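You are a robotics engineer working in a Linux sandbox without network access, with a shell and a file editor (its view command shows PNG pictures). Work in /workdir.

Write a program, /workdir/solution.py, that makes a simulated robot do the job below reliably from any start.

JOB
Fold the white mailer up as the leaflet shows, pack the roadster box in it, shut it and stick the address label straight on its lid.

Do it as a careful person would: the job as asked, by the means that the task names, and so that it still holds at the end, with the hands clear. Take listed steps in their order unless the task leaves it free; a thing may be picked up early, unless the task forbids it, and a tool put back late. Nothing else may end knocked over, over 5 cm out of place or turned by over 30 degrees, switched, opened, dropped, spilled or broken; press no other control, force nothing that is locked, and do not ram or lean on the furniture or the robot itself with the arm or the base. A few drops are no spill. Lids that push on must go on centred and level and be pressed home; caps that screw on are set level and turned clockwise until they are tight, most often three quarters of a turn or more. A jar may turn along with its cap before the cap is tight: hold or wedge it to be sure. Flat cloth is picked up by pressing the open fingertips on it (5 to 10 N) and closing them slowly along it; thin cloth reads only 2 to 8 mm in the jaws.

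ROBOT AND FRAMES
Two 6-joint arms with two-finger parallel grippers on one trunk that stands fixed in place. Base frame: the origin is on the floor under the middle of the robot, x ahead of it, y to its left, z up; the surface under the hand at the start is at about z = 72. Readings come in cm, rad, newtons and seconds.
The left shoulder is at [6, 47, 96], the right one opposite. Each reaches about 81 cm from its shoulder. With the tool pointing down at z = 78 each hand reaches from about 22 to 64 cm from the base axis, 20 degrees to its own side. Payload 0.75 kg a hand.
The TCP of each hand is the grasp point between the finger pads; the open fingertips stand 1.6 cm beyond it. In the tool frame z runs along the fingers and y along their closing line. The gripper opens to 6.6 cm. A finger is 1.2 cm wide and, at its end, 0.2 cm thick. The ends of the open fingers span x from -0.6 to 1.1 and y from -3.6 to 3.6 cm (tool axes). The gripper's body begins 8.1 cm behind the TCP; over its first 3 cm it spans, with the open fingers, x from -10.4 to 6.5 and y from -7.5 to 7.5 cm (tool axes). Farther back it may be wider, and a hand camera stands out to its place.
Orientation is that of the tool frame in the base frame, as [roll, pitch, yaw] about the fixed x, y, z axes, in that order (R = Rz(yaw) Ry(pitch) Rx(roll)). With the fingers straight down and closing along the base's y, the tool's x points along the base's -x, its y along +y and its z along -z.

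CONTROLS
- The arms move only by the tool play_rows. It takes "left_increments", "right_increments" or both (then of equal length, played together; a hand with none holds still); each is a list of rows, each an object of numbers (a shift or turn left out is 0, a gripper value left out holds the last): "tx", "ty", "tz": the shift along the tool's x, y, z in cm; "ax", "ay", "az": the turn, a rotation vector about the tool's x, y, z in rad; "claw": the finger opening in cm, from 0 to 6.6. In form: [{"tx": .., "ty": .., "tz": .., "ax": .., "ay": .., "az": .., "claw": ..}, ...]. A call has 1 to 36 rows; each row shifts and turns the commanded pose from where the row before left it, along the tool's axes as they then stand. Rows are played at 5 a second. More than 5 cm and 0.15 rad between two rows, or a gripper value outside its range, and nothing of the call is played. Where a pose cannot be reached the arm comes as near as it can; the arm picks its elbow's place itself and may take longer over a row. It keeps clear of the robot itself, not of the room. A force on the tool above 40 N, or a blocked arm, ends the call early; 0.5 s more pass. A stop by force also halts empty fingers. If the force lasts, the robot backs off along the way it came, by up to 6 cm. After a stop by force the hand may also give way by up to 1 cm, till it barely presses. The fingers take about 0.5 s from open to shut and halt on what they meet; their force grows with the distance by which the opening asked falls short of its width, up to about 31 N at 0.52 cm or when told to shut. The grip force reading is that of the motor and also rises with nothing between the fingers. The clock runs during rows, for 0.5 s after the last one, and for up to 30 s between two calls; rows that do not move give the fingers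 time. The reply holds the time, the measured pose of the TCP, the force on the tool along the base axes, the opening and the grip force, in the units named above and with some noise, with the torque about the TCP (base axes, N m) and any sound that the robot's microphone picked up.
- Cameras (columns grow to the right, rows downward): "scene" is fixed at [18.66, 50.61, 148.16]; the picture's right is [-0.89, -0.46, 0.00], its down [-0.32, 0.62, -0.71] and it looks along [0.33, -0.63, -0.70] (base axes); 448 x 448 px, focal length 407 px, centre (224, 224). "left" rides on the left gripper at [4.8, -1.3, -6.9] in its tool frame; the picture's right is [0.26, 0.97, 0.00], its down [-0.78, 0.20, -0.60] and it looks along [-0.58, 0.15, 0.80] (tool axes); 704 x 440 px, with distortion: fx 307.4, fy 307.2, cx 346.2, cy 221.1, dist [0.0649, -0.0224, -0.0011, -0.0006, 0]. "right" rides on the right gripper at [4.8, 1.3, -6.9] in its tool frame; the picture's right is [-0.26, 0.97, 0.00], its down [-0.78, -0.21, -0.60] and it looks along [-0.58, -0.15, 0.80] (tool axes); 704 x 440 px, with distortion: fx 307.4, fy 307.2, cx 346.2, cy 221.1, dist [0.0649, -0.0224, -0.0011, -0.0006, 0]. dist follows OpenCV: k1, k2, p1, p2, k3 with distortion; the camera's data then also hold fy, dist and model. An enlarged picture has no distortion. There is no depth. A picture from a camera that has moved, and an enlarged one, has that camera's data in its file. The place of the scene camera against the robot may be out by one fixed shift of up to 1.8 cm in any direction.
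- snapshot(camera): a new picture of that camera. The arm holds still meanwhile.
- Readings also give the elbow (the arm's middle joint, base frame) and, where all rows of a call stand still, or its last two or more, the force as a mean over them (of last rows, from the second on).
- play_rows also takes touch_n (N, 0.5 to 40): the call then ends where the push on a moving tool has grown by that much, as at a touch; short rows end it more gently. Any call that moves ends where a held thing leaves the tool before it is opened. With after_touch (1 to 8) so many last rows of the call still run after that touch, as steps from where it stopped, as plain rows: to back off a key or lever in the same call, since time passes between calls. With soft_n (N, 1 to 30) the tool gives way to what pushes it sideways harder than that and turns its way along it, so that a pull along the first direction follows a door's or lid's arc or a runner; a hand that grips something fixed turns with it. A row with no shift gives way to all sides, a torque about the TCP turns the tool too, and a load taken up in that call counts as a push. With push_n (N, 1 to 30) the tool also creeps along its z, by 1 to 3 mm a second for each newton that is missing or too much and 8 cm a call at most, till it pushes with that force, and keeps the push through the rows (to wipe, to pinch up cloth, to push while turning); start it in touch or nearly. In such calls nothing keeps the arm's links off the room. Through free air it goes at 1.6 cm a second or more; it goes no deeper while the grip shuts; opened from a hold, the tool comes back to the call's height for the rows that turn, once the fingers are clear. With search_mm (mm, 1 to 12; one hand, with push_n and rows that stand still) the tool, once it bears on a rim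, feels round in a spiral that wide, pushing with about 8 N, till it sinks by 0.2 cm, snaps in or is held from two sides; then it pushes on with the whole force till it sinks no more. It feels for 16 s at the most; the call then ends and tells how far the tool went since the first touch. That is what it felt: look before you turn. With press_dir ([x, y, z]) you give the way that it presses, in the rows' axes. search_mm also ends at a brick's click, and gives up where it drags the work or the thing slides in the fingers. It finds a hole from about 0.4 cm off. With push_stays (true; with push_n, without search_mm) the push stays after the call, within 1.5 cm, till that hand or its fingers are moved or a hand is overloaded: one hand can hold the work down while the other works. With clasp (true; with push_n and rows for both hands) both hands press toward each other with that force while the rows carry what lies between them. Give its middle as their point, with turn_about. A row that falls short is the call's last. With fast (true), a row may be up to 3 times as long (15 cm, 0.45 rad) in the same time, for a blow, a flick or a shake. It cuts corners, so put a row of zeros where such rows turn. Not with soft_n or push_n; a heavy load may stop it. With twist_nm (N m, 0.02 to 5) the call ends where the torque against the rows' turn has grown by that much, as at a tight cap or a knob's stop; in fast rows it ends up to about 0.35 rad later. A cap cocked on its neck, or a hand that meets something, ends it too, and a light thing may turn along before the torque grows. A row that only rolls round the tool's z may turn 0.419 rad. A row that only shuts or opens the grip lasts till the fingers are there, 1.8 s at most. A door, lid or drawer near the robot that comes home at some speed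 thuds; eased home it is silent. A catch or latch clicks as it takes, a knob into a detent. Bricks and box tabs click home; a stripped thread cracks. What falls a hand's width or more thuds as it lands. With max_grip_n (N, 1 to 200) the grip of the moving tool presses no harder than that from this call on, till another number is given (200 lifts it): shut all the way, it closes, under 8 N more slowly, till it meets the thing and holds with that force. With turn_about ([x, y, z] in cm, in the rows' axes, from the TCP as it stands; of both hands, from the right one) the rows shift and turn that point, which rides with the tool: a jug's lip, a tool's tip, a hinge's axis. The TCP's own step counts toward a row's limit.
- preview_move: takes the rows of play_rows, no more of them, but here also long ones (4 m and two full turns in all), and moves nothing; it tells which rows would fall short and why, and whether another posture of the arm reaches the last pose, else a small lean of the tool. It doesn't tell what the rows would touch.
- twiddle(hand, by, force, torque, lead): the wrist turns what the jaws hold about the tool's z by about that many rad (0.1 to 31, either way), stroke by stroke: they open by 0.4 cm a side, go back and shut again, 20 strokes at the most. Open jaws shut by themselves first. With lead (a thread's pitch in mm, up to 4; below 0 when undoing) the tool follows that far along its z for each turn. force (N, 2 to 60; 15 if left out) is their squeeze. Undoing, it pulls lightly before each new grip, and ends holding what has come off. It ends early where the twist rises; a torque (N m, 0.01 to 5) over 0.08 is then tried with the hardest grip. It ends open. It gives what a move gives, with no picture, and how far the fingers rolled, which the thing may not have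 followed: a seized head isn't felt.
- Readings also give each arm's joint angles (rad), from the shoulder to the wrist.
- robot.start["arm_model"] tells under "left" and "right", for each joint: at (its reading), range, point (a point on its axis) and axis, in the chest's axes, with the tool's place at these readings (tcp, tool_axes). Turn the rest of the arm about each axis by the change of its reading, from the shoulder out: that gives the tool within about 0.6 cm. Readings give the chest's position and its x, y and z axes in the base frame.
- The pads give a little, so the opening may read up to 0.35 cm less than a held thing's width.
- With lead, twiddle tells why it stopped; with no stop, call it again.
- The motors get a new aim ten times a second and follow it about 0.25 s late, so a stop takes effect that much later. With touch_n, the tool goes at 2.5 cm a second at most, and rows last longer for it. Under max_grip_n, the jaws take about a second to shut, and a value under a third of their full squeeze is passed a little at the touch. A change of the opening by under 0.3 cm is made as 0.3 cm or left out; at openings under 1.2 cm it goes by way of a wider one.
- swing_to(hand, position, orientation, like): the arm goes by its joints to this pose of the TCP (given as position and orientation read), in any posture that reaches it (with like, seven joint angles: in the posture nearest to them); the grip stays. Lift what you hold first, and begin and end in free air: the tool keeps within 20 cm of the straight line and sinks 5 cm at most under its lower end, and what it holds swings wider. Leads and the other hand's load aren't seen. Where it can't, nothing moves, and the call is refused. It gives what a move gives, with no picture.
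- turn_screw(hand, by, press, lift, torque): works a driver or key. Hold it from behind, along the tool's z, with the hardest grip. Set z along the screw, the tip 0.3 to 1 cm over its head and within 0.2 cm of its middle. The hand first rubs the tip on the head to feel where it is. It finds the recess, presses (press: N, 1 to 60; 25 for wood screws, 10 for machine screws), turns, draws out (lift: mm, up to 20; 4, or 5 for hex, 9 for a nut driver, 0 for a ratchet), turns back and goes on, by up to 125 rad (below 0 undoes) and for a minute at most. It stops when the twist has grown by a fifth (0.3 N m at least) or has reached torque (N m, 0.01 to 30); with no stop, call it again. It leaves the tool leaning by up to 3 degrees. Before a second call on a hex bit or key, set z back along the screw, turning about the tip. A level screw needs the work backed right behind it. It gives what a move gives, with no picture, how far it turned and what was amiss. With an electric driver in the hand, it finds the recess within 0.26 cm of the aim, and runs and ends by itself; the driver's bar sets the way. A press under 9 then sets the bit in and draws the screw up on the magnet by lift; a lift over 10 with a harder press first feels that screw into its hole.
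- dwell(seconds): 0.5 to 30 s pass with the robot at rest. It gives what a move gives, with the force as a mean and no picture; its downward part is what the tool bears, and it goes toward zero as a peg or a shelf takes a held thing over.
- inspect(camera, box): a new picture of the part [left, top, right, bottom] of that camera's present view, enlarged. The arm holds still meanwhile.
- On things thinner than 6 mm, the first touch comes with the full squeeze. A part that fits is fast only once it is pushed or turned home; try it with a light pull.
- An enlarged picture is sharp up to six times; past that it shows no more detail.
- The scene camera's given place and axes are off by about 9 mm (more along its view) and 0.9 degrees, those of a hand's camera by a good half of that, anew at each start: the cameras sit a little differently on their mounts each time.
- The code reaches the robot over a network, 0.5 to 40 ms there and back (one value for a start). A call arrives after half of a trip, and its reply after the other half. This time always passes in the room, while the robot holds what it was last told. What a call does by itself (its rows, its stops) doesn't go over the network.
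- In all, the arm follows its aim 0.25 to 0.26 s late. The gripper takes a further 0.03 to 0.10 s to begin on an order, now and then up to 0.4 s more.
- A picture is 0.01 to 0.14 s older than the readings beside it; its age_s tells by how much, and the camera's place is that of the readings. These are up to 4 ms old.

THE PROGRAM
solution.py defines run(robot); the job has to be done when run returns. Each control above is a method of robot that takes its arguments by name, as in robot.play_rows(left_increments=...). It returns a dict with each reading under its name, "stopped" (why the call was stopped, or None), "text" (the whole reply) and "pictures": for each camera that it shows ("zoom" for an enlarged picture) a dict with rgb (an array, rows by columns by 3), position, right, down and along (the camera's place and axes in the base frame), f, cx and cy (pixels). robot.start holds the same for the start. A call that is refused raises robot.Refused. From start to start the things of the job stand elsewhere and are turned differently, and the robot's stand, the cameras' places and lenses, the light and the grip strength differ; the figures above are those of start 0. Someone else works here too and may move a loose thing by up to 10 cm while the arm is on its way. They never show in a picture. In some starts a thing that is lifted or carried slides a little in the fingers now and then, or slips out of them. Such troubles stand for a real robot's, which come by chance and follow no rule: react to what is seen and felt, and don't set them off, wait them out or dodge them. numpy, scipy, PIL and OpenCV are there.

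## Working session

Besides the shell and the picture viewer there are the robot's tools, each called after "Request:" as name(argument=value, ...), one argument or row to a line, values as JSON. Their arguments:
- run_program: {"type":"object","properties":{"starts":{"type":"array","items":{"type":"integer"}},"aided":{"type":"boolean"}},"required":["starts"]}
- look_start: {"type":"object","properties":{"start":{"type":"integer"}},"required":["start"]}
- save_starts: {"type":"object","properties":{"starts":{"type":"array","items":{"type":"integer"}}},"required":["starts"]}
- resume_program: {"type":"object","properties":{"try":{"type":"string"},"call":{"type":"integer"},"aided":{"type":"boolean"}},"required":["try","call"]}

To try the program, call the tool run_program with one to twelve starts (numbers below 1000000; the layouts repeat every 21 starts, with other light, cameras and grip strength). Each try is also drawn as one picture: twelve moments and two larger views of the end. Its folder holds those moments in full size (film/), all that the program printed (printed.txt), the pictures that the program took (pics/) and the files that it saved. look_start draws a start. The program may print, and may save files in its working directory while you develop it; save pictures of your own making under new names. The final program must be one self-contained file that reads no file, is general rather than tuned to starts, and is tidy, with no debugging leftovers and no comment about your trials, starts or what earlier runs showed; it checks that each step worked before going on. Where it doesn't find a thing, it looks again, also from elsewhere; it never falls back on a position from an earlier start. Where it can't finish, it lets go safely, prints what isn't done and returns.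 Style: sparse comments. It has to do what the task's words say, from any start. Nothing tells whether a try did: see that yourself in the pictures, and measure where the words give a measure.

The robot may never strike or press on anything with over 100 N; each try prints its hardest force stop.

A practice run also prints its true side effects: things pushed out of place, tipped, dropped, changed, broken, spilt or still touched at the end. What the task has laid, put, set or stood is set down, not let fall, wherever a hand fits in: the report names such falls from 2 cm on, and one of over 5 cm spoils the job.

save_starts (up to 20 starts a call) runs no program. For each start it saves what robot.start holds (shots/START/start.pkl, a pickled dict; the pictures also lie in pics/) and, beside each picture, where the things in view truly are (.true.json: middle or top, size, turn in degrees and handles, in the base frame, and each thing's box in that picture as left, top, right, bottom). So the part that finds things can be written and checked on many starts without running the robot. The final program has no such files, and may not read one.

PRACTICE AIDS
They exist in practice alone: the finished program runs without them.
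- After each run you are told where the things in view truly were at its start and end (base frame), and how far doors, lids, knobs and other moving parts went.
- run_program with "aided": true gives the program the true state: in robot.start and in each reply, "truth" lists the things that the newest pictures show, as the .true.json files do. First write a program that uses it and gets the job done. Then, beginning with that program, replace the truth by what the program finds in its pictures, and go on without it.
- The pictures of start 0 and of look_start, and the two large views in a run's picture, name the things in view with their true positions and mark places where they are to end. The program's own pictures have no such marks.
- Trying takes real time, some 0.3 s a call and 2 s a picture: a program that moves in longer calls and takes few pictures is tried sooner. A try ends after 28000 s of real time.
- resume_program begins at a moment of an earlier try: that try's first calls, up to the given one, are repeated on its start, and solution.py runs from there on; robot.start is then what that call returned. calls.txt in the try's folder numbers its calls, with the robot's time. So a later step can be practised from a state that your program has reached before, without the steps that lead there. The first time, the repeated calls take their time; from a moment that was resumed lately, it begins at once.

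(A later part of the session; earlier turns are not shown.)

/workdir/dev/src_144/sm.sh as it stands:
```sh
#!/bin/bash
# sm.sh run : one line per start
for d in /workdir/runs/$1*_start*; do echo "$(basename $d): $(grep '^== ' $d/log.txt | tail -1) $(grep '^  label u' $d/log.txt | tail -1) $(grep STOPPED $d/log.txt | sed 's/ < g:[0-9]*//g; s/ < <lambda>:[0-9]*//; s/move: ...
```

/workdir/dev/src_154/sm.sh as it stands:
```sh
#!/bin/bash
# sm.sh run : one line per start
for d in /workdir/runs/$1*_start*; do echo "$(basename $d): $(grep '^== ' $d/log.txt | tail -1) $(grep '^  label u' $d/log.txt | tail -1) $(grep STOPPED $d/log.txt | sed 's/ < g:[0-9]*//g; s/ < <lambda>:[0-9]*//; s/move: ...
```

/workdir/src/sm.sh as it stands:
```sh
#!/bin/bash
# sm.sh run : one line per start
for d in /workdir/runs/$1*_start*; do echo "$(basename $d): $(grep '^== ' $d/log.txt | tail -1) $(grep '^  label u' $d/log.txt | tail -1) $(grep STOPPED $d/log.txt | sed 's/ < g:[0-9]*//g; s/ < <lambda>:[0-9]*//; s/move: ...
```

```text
truly, at the start (base frame, cm): white mailer middle [26.9, -10.2, 72.1], turned -89.0 degrees; roadster box middle [52.7, 8.4, 73.7], turned 157.0 degrees; white mailer inside top [27.3, -10.2, 72.3], turned -89.0 degrees; address label middle [46.2, -38.1, 79.5], turned -91.0 degrees; label feeder middle [50.5, -38.2, 75.7], turned -91.0 degrees; white mailer left back ear middle [34.2, 0.7, 72.1], turned to 0.0 degrees (shut 90.0, open 0.0); white mailer left lid wing middle [42.0, -0.5, 72.1], turned to 0.0 degrees (shut 90.0, open 0.0); white mailer left outer wall middle [26.7, 1.1, 72.1], turned to -0.0 degrees (shut 90.0, open 0.0); white mailer left wall top middle [26.7, 3.8, 72.1], turned to 0.0 degrees (shut 90.0, open 0.0); white mailer left inner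 wall middle [26.6, 6.5, 72.1], turned to 0.0 degrees (shut 90.0, open 0.0); white mailer back wall middle [34.6, -10.0, 72.1], turned to -0.0 degrees (shut 90.0, open 0.0); white mailer lid middle [42.1, -9.9, 72.1], turned to -0.0 degrees (shut 90.0, open 0.0); white mailer left front ear middle [19.2, 0.4, 72.1], turned to -0.0 degrees (shut 90.0, open 0.0); white mailer right lid wing middle [42.4, -19.3, 72.1], turned to 0.0 degrees (shut 90.0, open 0.0); white mailer tuck flap middle [49.2, -9.8, 72.1], turned to 0.0 degrees (shut 90.0, open 0.0); white mailer right back ear middle [34.7, -20.8, 72.1], turned to 0.0 degrees (shut 90.0, open 0.0)
truly, at the end (base frame, cm): white mailer middle [39.9, -1.0, 72.1], turned -92.0 degrees; white mailer inside top [40.3, -1.0, 72.3], turned -92.0 degrees; address label middle [40.4, -3.1, 76.9], turned -92.0 degrees; label feeder middle [50.5, -38.2, 75.7], turned -91.0 degrees; white mailer right wall top middle [39.6, -9.5, 76.9], turned to 90.8 degrees (shut 90.0, open 0.0); white mailer left wall top middle [40.2, 7.5, 77.0], turned to 81.7 degrees (shut 90.0, open 0.0); white mailer right outer wall middle [39.6, -9.8, 74.6], turned to 89.4 degrees (shut 90.0, open 0.0); white mailer left front ear middle [37.2, 7.6, 74.4], turned to 89.4 degrees (shut 90.0, open 0.0); white mailer right inner wall middle [39.6, -9.1, 74.6], turned to 88.4 degrees (shut 90.0, open 0.0); white mailer right lid wing middle [39.6, -8.7, 75.0], turned to 89.5 degrees (shut 90.0, open 0.0); white mailer left outer wall middle [40.2, 7.9, 74.6], turned to 89.5 degrees (shut 90.0, open 0.0); white mailer left inner wall middle [40.2, 7.1, 74.7], turned to 97.3 degrees (shut 90.0, open 0.0); white mailer left lid wing middle [40.2, 6.7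, 75.0], turned to 89.8 degrees (shut 90.0, open 0.0); white mailer front wall middle [34.6, -0.8, 74.5], turned to 89.4 degrees (shut 90.0, open 0.0); white mailer tuck flap middle [34.9, -0.8, 74.4], turned to 88.0 degrees (shut 90.0, open 0.0); white mailer lid middle [40.0, -1.0, 76.7], turned to 91.4 degrees (shut 90.0, open 0.0)
truly, parts that move: white mailer left back ear turns from 90 (shut) to 0 (open) degrees: 0 at the start, -4.9 to 137.1 on the way, 89.5 at the end; white mailer left lid wing turns from 90 (shut) to 0 (open) degrees: 0 at the start, -0.2 to 168.7 on the way, 89.8 at the end; white mailer left outer wall turns from 90 (shut) to 0 (open) degrees: -0 at the start, -0.1 to 90.6 on the way, 89.5 at the end; white mailer left wall top turns from 90 (shut) to 0 (open) degrees: 0 at the start, 0 to 98.7 on the way, 81.7 at the end; white mailer left inner wall turns from 90 (shut) to 0 (open) degrees: 0 at the start, 0 to 109.6 on the way, 97.3 at the end; white mailer back wall turns from 90 (shut) to 0 (open) degrees: -0 at the start, -0 to 135 on the way, 91.2 at the end; white mailer lid turns from 90 (shut) to 0 (open) degrees: -0 at the start, -18.8 to 91.5 on the way, 91.4 at the end; white mailer left front ear turns from 90 (shut) to 0 (open) degrees: -0 at the start, -20 to 131.3 on the way, 89.4 at the end
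Trying again: the roadster box is not held

start 58: the program ran to its end; ended at 1115 s after 768 calls; force stops 0; side effects: none; picture: runs/160_start58/film.png
truly, at the start (base frame, cm): white mailer middle [31.0, -11.9, 72.1], turned -121.0 degrees; roadster box middle [48.2, 21.9, 73.7], turned -100.0 degrees; white mailer inside top [31.3, -12.1, 72.3], turned -121.0 degrees; address label middle [54.7, -40.7, 79.5], turned -107.0 degrees; white mailer left inner wall middle [39.5, 2.4, 72.1], turned to 0.0 degrees (shut 90.0, open 0.0); white mailer left front ear middle [30.0, 1.2, 72.1], turned to -0.0 degrees (shut 90.0, open 0.0); white mailer left wall top middle [38.1, 0.1, 72.1], turned to 0.0 degrees (shut 90.0, open 0.0); white mailer left outer wall middle [36.7, -2.2, 72.1], turned to -0.0 degrees (shut 90.0, open 0.0); white mailer right lid wing middle [39.3, -27.8, 72.1], turned to 0.0 degrees (shut 90.0, open 0.0); white mailer right back ear middle [31.9, -25.0, 72.1], turned to 0.0 degrees (shut 90.0, open 0.0); white mailer left back ear middle [42.9, -6.5, 72.1], turned to 0.0 degrees (shut 90.0, open 0.0); white mailer lid middle [44.0, -19.6, 72.1], turned to -0.0 degrees (shut 90.0, open 0.0); white mailer front wall middle [24.4, -8.0, 72.1], turned to 0.0 degrees (shut 90.0, open 0.0); white mailer tuck flap middle [50.1, -23.3, 72.1], turned to 0.0 degrees (shut 90.0, open 0.0); white mailer back wall middle [37.5, -15.8, 72.1], turned to -0.0 degrees (shut 90.0, open 0.0); white mailer right outer wall middle [25.2, -21.6, 72.1], turned to -0.0 degrees (shut 90.0, open 0.0)
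truly, at the end (base frame, cm): white mailer middle [40.0, -0.6, 72.1], turned -89.0 degrees; white mailer inside top [40.4, -0.6, 72.3], turned -89.0 degrees; address label middle [40.3, -2.7, 76.9], turned -89.0 degrees; white mailer right wall top middle [40.1, -9.1, 77.0], turned to 83.5 degrees (shut 90.0, open 0.0); white mailer left wall top middle [39.8, 7.9, 77.0], turned to 83.6 degrees (shut 90.0, open 0.0); white mailer right outer wall middle [40.1, -9.5, 74.6], turned to 89.4 degrees (shut 90.0, open 0.0); white mailer right inner wall middle [40.1, -8.8, 74.7], turned to 95.6 degrees (shut 90.0, open 0.0); label feeder middle [58.8, -42.0, 75.7], turned -107.0 degrees; white mailer right lid wing middle [40.1, -8.3, 75.0], turned to 88.7 degrees (shut 90.0, open 0.0); white mailer left outer wall middle [39.8, 8.2, 74.6], turned to 89.4 degrees (shut 90.0, open 0.0); white mailer left inner wall middle [39.8, 7.5, 74.7], turned to 95.5 degrees (shut 90.0, open 0.0); white mailer left lid wing middle [39.8, 7.1, 75.0], turned to 90.6 degrees (shut 90.0, open 0.0); white mailer front wall middle [34.7, -0.7, 74.5], turned to 89.3 degrees (shut 90.0, open 0.0); white mailer tuck flap middle [35.0, -0.7, 74.4], turned to 88.0 degrees (shut 90.0, open 0.0); white mailer lid middle [40.0, -0.6, 76.7], turned to 91.4 degrees (shut 90.0, open 0.0)
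truly, parts that move: white mailer left inner wall turns from 90 (shut) to 0 (open) degrees: 0 at the start, 0 to 109.6 on the way, 95.5 at the end; white mailer left front ear turns from 90 (shut) to 0 (open) degrees: -0 at the start, -31.2 to 136.7 on the way, 89.4 at the end; white mailer left wall top turns from 90 (shut) to 0 (open) degrees: 0 at the start, 0 to 98.9 on the way, 83.6 at the end; white mailer left outer wall turns from 90 (shut) to 0 (open) degrees: -0 at the start, -0 to 90.5 on the way, 89.4 at the end; white mailer right lid wing turns from 90 (shut) to 0 (open) degrees: 0 at the start, 0 to 164.5 on the way, 88.7 at the end; white mailer right back ear turns from 90 (shut) to 0 (open) degrees: 0 at the start, -1.4 to 136.9 on the way, 89.5 at the end; white mailer left back ear turns from 90 (shut) to 0 (open) degrees: 0 at the start, -6.6 to 141.8 on the way, 89.5 at the end; white mailer lid turns from 90 (shut) to 0 (open) degrees: -0 at the start, -19.2 to 91.5 on the way, 91.4 at the end

start 60: the program ran to its end; ended at 1062 s after 746 calls; force stops 0; side effects: none; picture: runs/160_start60/film.png
truly, at the start (base frame, cm): white mailer middle [32.9, -2.8, 72.1], turned -75.0 degrees; roadster box middle [56.7, 20.2, 73.7], turned -138.0 degrees; white mailer inside top [33.3, -2.7, 72.3], turned -75.0 degrees; address label middle [52.7, -31.4, 79.5], turned -125.0 degrees; white mailer right inner wall middle [37.3, -18.9, 72.1], turned to 0.0 degrees (shut 90.0, open 0.0); white mailer right wall top middle [36.6, -16.3, 72.1], turned to 0.0 degrees (shut 90.0, open 0.0); white mailer right outer wall middle [35.8, -13.6, 72.1], turned to -0.0 degrees (shut 90.0, open 0.0); white mailer right front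 ear middle [28.5, -15.1, 72.1], turned to -0.0 degrees (shut 90.0, open 0.0); white mailer right back ear middle [43.0, -11.2, 72.1], turned to 0.0 degrees (shut 90.0, open 0.0); white mailer right lid wing middle [50.1, -7.9, 72.1], turned to 0.0 degrees (shut 90.0, open 0.0); white mailer front wall middle [25.5, -4.8, 72.1], turned to 0.0 degrees (shut 90.0, open 0.0); white mailer back wall middle [40.3, -0.8, 72.1], turned to -0.0 degrees (shut 90.0, open 0.0); label feeder middle [56.2, -33.8, 75.7], turned -125.0 degrees; white mailer lid middle [47.5, 1.2, 72.1], turned to -0.0 degrees (shut 90.0, open 0.0); white mailer left outer wall middle [30.0, 8.1, 72.1], turned to -0.0 degrees (shut 90.0, open 0.0); white mailer tuck flap middle [54.4, 3.0, 72.1], turned to 0.0 degrees (shut 90.0, open 0.0)
truly, at the end (base frame, cm): white mailer middle [39.4, -0.4, 72.1], turned -88.0 degrees; white mailer inside top [39.8, -0.4, 72.3], turned -88.0 degrees; address label middle [39.8, -2.5, 76.9], turned -88.0 degrees; label feeder middle [56.2, -33.8, 75.7], turned -125.0 degrees; white mailer right wall top middle [39.7, -8.9, 77.0], turned to 86.2 degrees (shut 90.0, open 0.0); white mailer right front ear middle [36.7, -9.0, 74.4], turned to 89.4 degrees (shut 90.0, open 0.0); white mailer left wall top middle [39.2, 8.1, 77.0], turned to 85.3 degrees (shut 90.0, open 0.0); white mailer right outer wall middle [39.7, -9.2, 74.6], turned to 89.4 degrees (shut 90.0, open 0.0); white mailer right inner wall middle [39.7, -8.5, 74.6], turned to 92.9 degrees (shut 90.0, open 0.0); white mailer right lid wing middle [39.7, -8.1, 75.0], turned to 89.7 degrees (shut 90.0, open 0.0); white mailer left outer wall middle [39.2, 8.5, 74.6], turned to 89.4 degrees (shut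 90.0, open 0.0); white mailer left inner wall middle [39.2, 7.8, 74.7], turned to 93.8 degrees (shut 90.0, open 0.0); white mailer left lid wing middle [39.2, 7.4, 75.0], turned to 88.7 degrees (shut 90.0, open 0.0); white mailer front wall middle [34.2, -0.5, 74.5], turned to 89.4 degrees (shut 90.0, open 0.0); white mailer tuck flap middle [34.5, -0.5, 74.4], turned to 88.0 degrees (shut 90.0, open 0.0); white mailer lid middle [39.5, -0.4, 76.7], turned to 91.4 degrees (shut 90.0, open 0.0)
truly, parts that move: white mailer right inner wall turns from 90 (shut) to 0 (open) degrees: 0 at the start, 0 to 106.5 on the way, 92.9 at the end; white mailer right wall top turns from 90 (shut) to 0 (open) degrees: 0 at the start, 0 to 99 on the way, 86.2 at the end; white mailer right outer wall turns from 90 (shut) to 0 (open) degrees: -0 at the start, -0 to 90.5 on the way, 89.4 at the end; white mailer right front ear turns from 90 (shut) to 0 (open) degrees: -0 at the start, -39.1 to 138.1 on the way, 89.4 at the end; white mailer right back ear turns from 90 (shut) to 0 (open) degrees: 0 at the start, -1.4 to 137.3 on the way, 89.4 at the end; white mailer right lid wing turns from 90 (shut) to 0 (open) degrees: 0 at the start, 0 to 167.5 on the way, 89.7 at the end; white mailer front wall turns from 90 (shut) to 0 (open) degrees: 0 at the start, 0 to 149.2 on the way, 89.4 at the end; white mailer back wall turns from 90 (shut) to 0 (open) degrees: -0 at the start, -0 to 135.6 on the way, 91.2 at the end

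start 61: the program ran to its end; ended at 1128 s after 814 calls; force stops 0; side effects: none; picture: runs/160_start61/film.png
truly, at the start (base frame, cm): white mailer middle [28.4, -5.6, 72.1], turned -103.0 degrees; roadster box middle [50.2, 19.4, 73.7], turned 73.0 degrees; white mailer inside top [28.8, -5.7, 72.3], turned -103.0 degrees; address label middle [43.2, -33.8, 79.5], turned -84.0 degrees; label feeder middle [47.5, -33.4, 75.7], turned -84.0 degrees; white mailer left inner wall middle [32.1, 10.6, 72.1], turned to 0.0 degrees (shut 90.0, open 0.0); white mailer left wall top middle [31.5, 8.0, 72.1], turned to 0.0 degrees (shut 90.0, open 0.0); white mailer left outer wall middle [30.9, 5.3, 72.1], turned to -0.0 degrees (shut 90.0, open 0.0); white mailer left back ear middle [38.1, 3.2, 72.1], turned to 0.0 degrees (shut 90.0, open 0.0); white mailer left front ear middle [23.4, 6.5, 72.1], turned to -0.0 degrees (shut 90.0, open 0.0); white mailer right lid wing middle [41.2, -18.2, 72.1], turned to 0.0 degrees (shut 90.0, open 0.0); white mailer left lid wing middle [45.3, 0.2, 72.1], turned to 0.0 degrees (shut 90.0, open 0.0); white mailer right back ear middle [33.3, -17.8, 72.1], turned to 0.0 degrees (shut 90.0, open 0.0); white mailer back wall middle [35.8, -7.3, 72.1], turned to -0.0 degrees (shut 90.0, open 0.0); white mailer front wall middle [20.9, -3.9, 72.1], turned to 0.0 degrees (shut 90.0, open 0.0); white mailer right inner wall middle [24.7, -21.9, 72.1], turned to 0.0 degrees (shut 90.0, open 0.0)
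truly, at the end (base frame, cm): white mailer middle [40.3, -0.2, 72.1], turned -89.0 degrees; white mailer inside top [40.7, -0.2, 72.3], turned -89.0 degrees; address label middle [40.6, -2.6, 76.9], turned -89.0 degrees; label feeder middle [47.5, -33.4, 75.7], turned -85.0 degrees; white mailer left wall top middle [40.2, 8.4, 77.0], turned to 81.5 degrees (shut 90.0, open 0.0); white mailer right wall top middle [40.4, -8.7, 77.0], turned to 86.1 degrees (shut 90.0, open 0.0); white mailer right front ear middle [37.4, -8.7, 74.4], turned to 89.4 degrees (shut 90.0, open 0.0); white mailer left outer wall middle [40.2, 8.7, 74.6], turned to 89.5 degrees (shut 90.0, open 0.0); white mailer right outer wall middle [40.4, -9.0, 74.6], turned to 89.4 degrees (shut 90.0, open 0.0); white mailer left inner wall middle [40.2, 8.0, 74.7], turned to 97.6 degrees (shut 90.0, open 0.0); white mailer right inner wall middle [40.4, -8.3, 74.6], turned to 93.0 degrees (shut 90.0, open 0.0); white mailer left lid wing middle [40.2, 7.5, 75.0], turned to 90.1 degrees (shut 90.0, open 0.0); white mailer right lid wing middle [40.4, -7.9, 75.0], turned to 89.0 degrees (shut 90.0, open 0.0); blue t-shirt middle [51.3, -62.1, 75.2], its own corners (two of the hem, then the upper outer ends) [[43.4, -62.5, 72.1], [50.6, -61.7, 72.1], [56.2, -71.9, 72.1], [45.8, -54.4, 72.1]], the middle of its top edge [59.7, -64.3, 72.5], 21% lying open; red price sign middle [24.0, -75.0, 73.7], turned -90.0 degrees; green size sign middle [32.0, -75.0, 73.7], turned -90.0 degrees
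truly, parts that move: white mailer left inner wall turns from 90 (shut) to 0 (open) degrees: 0 at the start, 0 to 110.5 on the way, 97.6 at the end; white mailer left wall top turns from 90 (shut) to 0 (open) degrees: 0 at the start, 0 to 97.3 on the way, 81.5 at the end; white mailer left outer wall turns from 90 (shut) to 0 (open) degrees: -0 at the start, -0.1 to 90.6 on the way, 89.5 at the end; white mailer left back ear turns from 90 (shut) to 0 (open) degrees: 0 at the start, -1.7 to 138.4 on the way, 89.5 at the end; white mailer left front ear turns from 90 (shut) to 0 (open) degrees: -0 at the start, -21 to 130.2 on the way, 89.4 at the end; white mailer right lid wing turns from 90 (shut) to 0 (open) degrees: 0 at the start, 0 to 164.8 on the way, 89 at the end; white mailer left lid wing turns from 90 (shut) to 0 (open) degrees: 0 at the start, -0.1 to 167.6 on the way, 90.1 at the end; white mailer right back ear turns from 90 (shut) to 0 (open) degrees: 0 at the start, -1.3 to 137.9 on the way, 89.4 at the end
Trying again: the label is no longer where it was seen
```

```bash
cd /workdir/src; ./sm.sh 160 | cut -c1-200
```

```text
160_start42: == end @912 sim 1292 real 1858 cpu 110   label u 1.80 v 0.30 z 4.90 yaw 0 lid 91 flap 88 
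    TROUBLE 386 lock < roll < side < left_side Trouble('stopped in row 9 (left hand): the force on the tool passed its limit at 40 N (the readings are from after the stop
160_start43: == pack @459 sim 700 real 882 cpu 56  STOPPED  SystemError('gave up')
    TROUBLE 473 take_box < pack Trouble('the left hand did not get there')
    TROUBLE 550 take_box < pack Trouble('the roadster box cannot be taken where it lies')
    TROUBLE 628 take_box < pack Trouble('the roadster box cannot be taken where it lies')
    TROUBLE 706 take_box < pack Trouble('the roadster box cannot be taken where it lies')
160_start44: == end @778 sim 1089 real 1513 cpu 99   label u 2.30 v -0.24 z 4.90 yaw 1 lid 91 flap 88 
160_start45: == end @877 sim 1246 real 1791 cpu 108   label u 2.60 v 0.40 z 4.90 yaw -1 lid 92 flap 88 
    TROUBLE 245 pinch < lever_wall < back_wall Trouble('the fingers missed the card')
160_start47: == end @748 sim 1059 real 1547 cpu 92   label u 1.89 v 0.27 z 4.90 yaw 0 lid 91 flap 88 
160_start48: == end @928 sim 1258 real 1795 cpu 109   label u 1.80 v 0.30 z 4.90 yaw 1 lid 92 flap 88 
    TROUBLE 682 goto < hold_side < strayed < shut Trouble('the left hand did not get there')
    TROUBLE 711 goto < hold_side < strayed < shut Trouble('the left hand did not get there')
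    TROUBLE 740 goto < hold_side < strayed < shut Trouble('the left hand did not get there')
    TROUBLE 769 goto < hold_side < strayed < shut Trouble('the left hand did not get there')
160_start49: == end @770 sim 1088 real 1517 cpu 95   label u 2.59 v 0.39 z 4.90 yaw -1 lid 91 flap 88 
    TROUBLE 679 peel < stick Trouble('the label is no longer where it was seen')
160_start51: == end @738 sim 1041 real 1508 cpu 91   label u 2.89 v 0.55 z 4.90 yaw 0 lid 91 flap 88 
160_start53: == end @778 sim 1094 real 1514 cpu 93   label u 2.08 v 0.57 z 4.90 yaw 0 lid 91 flap 88 
    TROUBLE 23 take_box < clear_box Trouble('the roadster box is not held')
160_start58: == end @766 sim 1115 real 1567 cpu 99   label u 2.10 v 0.26 z 4.90 yaw 0 lid 91 flap 88 
160_start60: == end @746 sim 1062 real 1481 cpu 87   label u 2.11 v 0.33 z 4.90 yaw 0 lid 91 flap 88 
160_start61: == end @812 sim 1128 real 1588 cpu 95   label u 2.40 v 0.26 z 4.90 yaw 0 lid 91 flap 88 
    TROUBLE 720 peel < stick Trouble('the label is no longer where it was seen')
```

```bash
cd /workdir/src; wc -l *.py; cat ../runs/160_start43/log.txt | cut -c1-220 | tail -120
```

```text
   148 a_kin.py
   159 b_rig.py
   104 build.py
    52 c_card.py
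   277 d_see.py
    63 dry.py
    40 dry1.py
   507 e_job.py
     6 ed.py
    39 off.py
    15 t1.py
    13 t_box.py
    20 t_lab.py
    19 t_post.py
     3 t_scan.py
    11 vb.py
    18 vb1.py
    10 vb2.py
    10 x1.py
    11 x2.py
     1 x3.py
    17 x4.py
     7 x5.py
    11 x6.py
    12 x7.py
   161 z_dev.py
  1734 total
  calibrate [0.8 0.9 0.7 1.2 1.4 1.2] off [0.25 0.2 ] yaw 0.8 0.2s
== clear_box @16 sim 27 real 29 cpu 5
  box 18 true 53.6 19.7 z1.7 170 -0.5 +0.0 +0
  box 21 true 53.6 19.7 z1.7 170 -1.2 +0.0 +2
  [24] take_box: x=33.2 y=-14.1 yaw=-121
  carried [ 0.6  -0.3   0.09] w 4.32 
  box 32 true 57.6 20.0 z1.7 87 -0.9 +0.2 +1
== lay_out @33 sim 49 real 48 cpu 6
  [49] drag: x=36.3 y=-2.4 yaw=-90
  calibrate [1.9 2.2 2.3 1.6 2.6 2.2 1.4 3.7 2.  1.7 1.6 4.3 1.1 0.9 4.  1.1 2.4 1.7 4.5 1.9] off [0.56 0.25] yaw 0.2 0.8s
== front_wall @97 sim 136 real 125 cpu 10
  fit 101 r2.4 0.49 x=36.6-0.07 y=-2.4-0.30 yaw=-90+0.2 | F=-2
  [121] pry_ear -1: x=36.6 LFE=29
  [129] pinch left: LFE=44
  [137] lever_wall -1: F=88 LFE=4 RFE=-20
  fit 146 r2.4 0.54 x=36.3-0.01 y=-2.9-0.04 yaw=-90+0.4 LFE=4-3 | F=88
== back_wall @146 sim 213 real 211 cpu 13
  fit 150 r2.4 0.55 x=36.3-0.05 y=-2.9-0.02 yaw=-90+0.6 LFE=4-3 | F=88 B=-0 lid=0
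  [170] pry_ear 1: x=36.2 y=-3.0 LBE=22
  [178] pinch left: LBE=42
  [185] lever_wall 1: B=27 LBE=11
  [193] pinch left: B=55 lid=6 LW=1
  [204] overfold 30 30: x=33.8 yaw=-91 B=77 lid=-15 LBE=5 LW=0 LT=1 RBE=-1
  fit 213 r2.4 0.47 x=33.8+0.05 y=-3.0-0.02 yaw=-91+0.9 | F=88 B=77 lid=-15
== left_side @216 sim 339 real 350 cpu 17
  fit 224 r2.4 0.49 x=33.8+0.10 y=-3.0+0.05 yaw=-91+1.0 | B=78 lid=-15 LO=-1 LT=0 LI=0
  [235] pinch right: x=34.0 yaw=-90 B=78 RW=3
  [239] hold_back right: x=36.0 y=3.5 yaw=-93 B=90
  fit 247 r2.4 0.48 x=36.0-0.02 y=3.5+0.07 yaw=-94+1.0 | F=88 lid=-15 LFE=4 LBE=4 LO=1 LT=-0 LI=-0
  [256] fold_ear left back: yaw=-94 LBE=81
  [264] fold_ear left front: F=83 LFE=77
  fit 273 r2.4 0.44 x=35.9+0.03 y=3.4+0.02 yaw=-94+1.0 | F=82 lid=-16 LFE=79 LBE=83 LO=-0 LT=0 LI=0
  [282] sweep left: y=3.1 yaw=-93 LBE=86 LO=45 LT=30 LI=2 RW=5 RO=1 RT=1
  ! 303 stopped in row 3 (left hand): the held thing left the tool
  ! 308 stopped in row 4 (left hand): the held thing left the tool
  ! 312 stopped in row 9 (left hand): the held thing left the tool
  ! 317 heard: click, click
  ! 318 stopped in row 9 (left hand): the held thing left the tool
  [323] roll left: yaw=-94 F=88 B=92 lid=-16 LFE=89 LBE=90 LO=90 LT=82 LI=97
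  fit 338 r2.4 0.42 x=36.1+0.00 y=2.9+0.01 yaw=-94+0.7 LT=82-9 LI=97-3 | B=94 lid=-18 LO=90 LT=73 LI=94
== right_side @338 sim 512 real 573 cpu 36
  fit 350 r2.4 0.49 x=36.1+0.06 y=2.9-0.13 yaw=-94+0.5 LT=82-8 | lid=-17 RO=1 RT=0 RI=0
  [361] pinch left: y=2.8 LI=98 RW=1
  [365] hold_side left: x=35.1 y=6.2 yaw=-86
  fit 373 r2.4 0.48 x=35.0+0.07 y=6.2-0.18 yaw=-86-0.2 LT=82-8 | F=88 lid=-16 RFE=-20 RBE=-2 RO=1 RT=0 RI=0
  [382] fold_ear right back: RBE=82
  [390] fold_ear right front: RFE=80
  fit 399 r2.4 0.46 x=35.0+0.02 y=6.3-0.12 yaw=-86-0.2 flap=-0+4 LT=82-8 | F=89 lid=-16 RFE=81 RBE=84 RO=-0 RT=0 RI=0
  [408] sweep right: y=6.7 B=90 LO=90 RFE=84 RBE=86 RO=45 RT=33 RI=2
  ! 427 stopped in row 4 (right hand): the held thing left the tool
  ! 434 heard: click, click
  [436] roll right: x=34.6 LT=83 LI=97 RFE=89 RBE=89 RO=90 RT=80 RI=98
  fit 456 r2.4 0.45 x=36.4+0.06 y=0.2-0.13 yaw=-91-0.2 LO=89+3 LT=83-8 RT=80+16 RI=98-5 | lid=-19 RO=90 RT=96 RI=94
== pack @459 sim 700 real 882 cpu 56
  fit 466 r2.4 0.39 x=36.4+0.02 y=0.2-0.05 yaw=-91+0.0 LT=83-7 RT=80+16 RI=98-5 | lid=-17 flap=0
  box 469 true 57.9 20.0 z1.7 87 +0.2 +0.4 +1
  box 472 true 57.9 20.0 z1.7 87 -0.1 +0.3 +2
TROUBLE 473 take_box < pack Trouble('the left hand did not get there')
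     l tip [20.01 21.66  3.58] err [-0.45  0.58  1.88] w 6.45
     r tip [38.22 -9.89 22.74] err [-0.15 -0.14 -0.26] w 6.59
  [474] trouble: x=36.4 y=0.2 yaw=-91 F=89 LO=89 LI=96
  fit 493 r2.4 0.40 x=36.4+0.03 y=0.2-0.13 yaw=-91+0.1 LT=83-6 RT=80+16 RI=98-5 | lid=-18 flap=2
  box 496 true 63.4 16.5 z1.7 87 -0.0 +0.4 -1
  box 506 true 63.5 16.5 z1.7 87 -0.4 +0.2 -1
  box 517 true 63.5 16.5 z1.7 87 -0.4 +0.2 -2
  box 528 true 63.5 16.5 z1.7 87 -0.4 +0.2 -1
  box 539 true 63.5 16.5 z1.7 87 -0.5 +0.3 -2
  box 550 true 63.5 16.5 z1.7 87 -0.5 +0.3 +1
TROUBLE 550 take_box < pack Trouble('the roadster box cannot be taken where it lies')
     l tip [23.   16.54 24.74] err [0.07 0.25 0.01] w 6.59
     r tip [38.27 -9.85 22.63] err [-0.02 -0.08 -0.37] w 6.59
  [551] trouble: 
  fit 569 r2.4 0.41 x=36.4+0.02 y=0.2-0.12 yaw=-91+0.1 LT=83-5 LI=96+4 RT=80+16 RI=98-5 | lid=-18 flap=1
  box 573 true 63.5 16.5 z1.7 87 -0.4 +0.2 -2
  box 584 true 63.5 16.5 z1.7 87 -0.4 +0.3 -2
  box 595 true 63.5 16.5 z1.7 87 -0.4 +0.2 -2
  box 606 true 63.5 16.5 z1.7 87 -0.3 +0.2 -1
  box 617 true 63.5 16.5 z1.7 87 -0.5 +0.3 +0
  box 628 true 63.5 16.5 z1.7 87 -0.4 +0.3 +0
TROUBLE 628 take_box < pack Trouble('the roadster box cannot be taken where it lies')
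     l tip [23.01 16.46 24.74] err [0.06 0.2  0.02] w 6.59
     r tip [38.27 -9.9  22.63] err [-0.02 -0.11 -0.37] w 6.59
  [629] trouble: 
  fit 647 r2.4 0.40 x=36.4+0.01 y=0.2-0.12 yaw=-91+0.1 LBE=89-3 LT=83-5 LI=96+4 RT=80+16 RI=98-5 | lid=-17 flap=1
  box 651 true 63.5 16.5 z1.7 87 -0.5 +0.3 -1
  box 662 true 63.5 16.5 z1.7 87 -0.5 +0.4 +1
  box 673 true 63.5 16.5 z1.7 87 -0.4 +0.2 -2
  box 684 true 63.5 16.5 z1.7 87 -0.5 +0.4 -0
  box 695 true 63.5 16.5 z1.7 87 -0.5 +0.3 -1
  box 706 true 63.5 16.5 z1.7 87 -0.4 +0.2 -1
TROUBLE 706 take_box < pack Trouble('the roadster box cannot be taken where it lies')
     l tip [22.64 16.72 24.77] err [ 0.05  0.16 -0.14] w 6.59
     r tip [38.38 -9.81 22.63] err [ 0.1  -0.04 -0.37] w 6.59
  [707] trouble: 
  fit 725 r2.4 0.40 x=36.4+0.05 y=0.2-0.16 yaw=-91+0.1 LBE=89-3 LT=83-4 LI=96+4 RT=80+16 RI=98-5 | lid=-19 flap=2
  box 729 true 63.5 16.5 z1.7 87 -0.4 +0.2 -1
  box 740 true 63.5 16.5 z1.7 87 -0.6 +0.4 -1
  box 751 true 63.5 16.5 z1.7 87 -0.4 +0.2 -1
  box 762 true 63.5 16.5 z1.7 87 -0.4 +0.3 -1
  box 773 true 63.5 16.5 z1.7 87 -0.4 +0.3 -1
  box 784 true 63.5 16.5 z1.7 87 -0.5 +0.2 -1
TROUBLE 784 take_box < pack Trouble('the roadster box cannot be taken where it lies')
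     l tip [22.67 16.8  24.87] err [ 0.06  0.15 -0.04] w 6.59
     r tip [38.4  -9.84 22.61] err [ 0.14 -0.03 -0.39] w 6.59
  [785] trouble: 
  fit 803 r2.4 0.38 x=36.4+0.03 y=0.2-0.19 yaw=-91+0.0 LBE=89-3 LT=83-4 LI=96+4 RT=80+16 RI=98-5 | lid=-18 flap=2
  box 807 true 63.5 16.5 z1.7 87 -0.5 +0.3 -1
  box 818 true 63.5 16.5 z1.7 87 -0.4 +0.3 -1
  box 829 true 63.5 16.5 z1.7 87 -0.4 +0.2 -1
  box 840 true 63.5 16.5 z1.7 87 -0.6 +0.3 +1
  box 851 true 63.5 16.5 z1.7 87 -0.4 +0.2 -2
  box 862 true 63.5 16.5 z1.7 87 -0.3 +0.2 -2
TROUBLE 862 take_box < pack Trouble('the roadster box cannot be taken where it lies')
     l tip [22.71 16.78 24.9 ] err [ 0.07  0.15 -0.01] w 6.59
     r tip [38.35 -9.76 22.65] err [ 0.12 -0.   -0.35] w 6.59
  [863] trouble: 
STOPPED  SystemError('gave up')
     l tip [ 37.72 -11.1   22.88] err [-0.04 -0.08 -0.12] w 6.59
     r tip [38.24 -9.64 22.98] err [ 0.01  0.11 -0.02] w 6.59
  [876] stop: 
```

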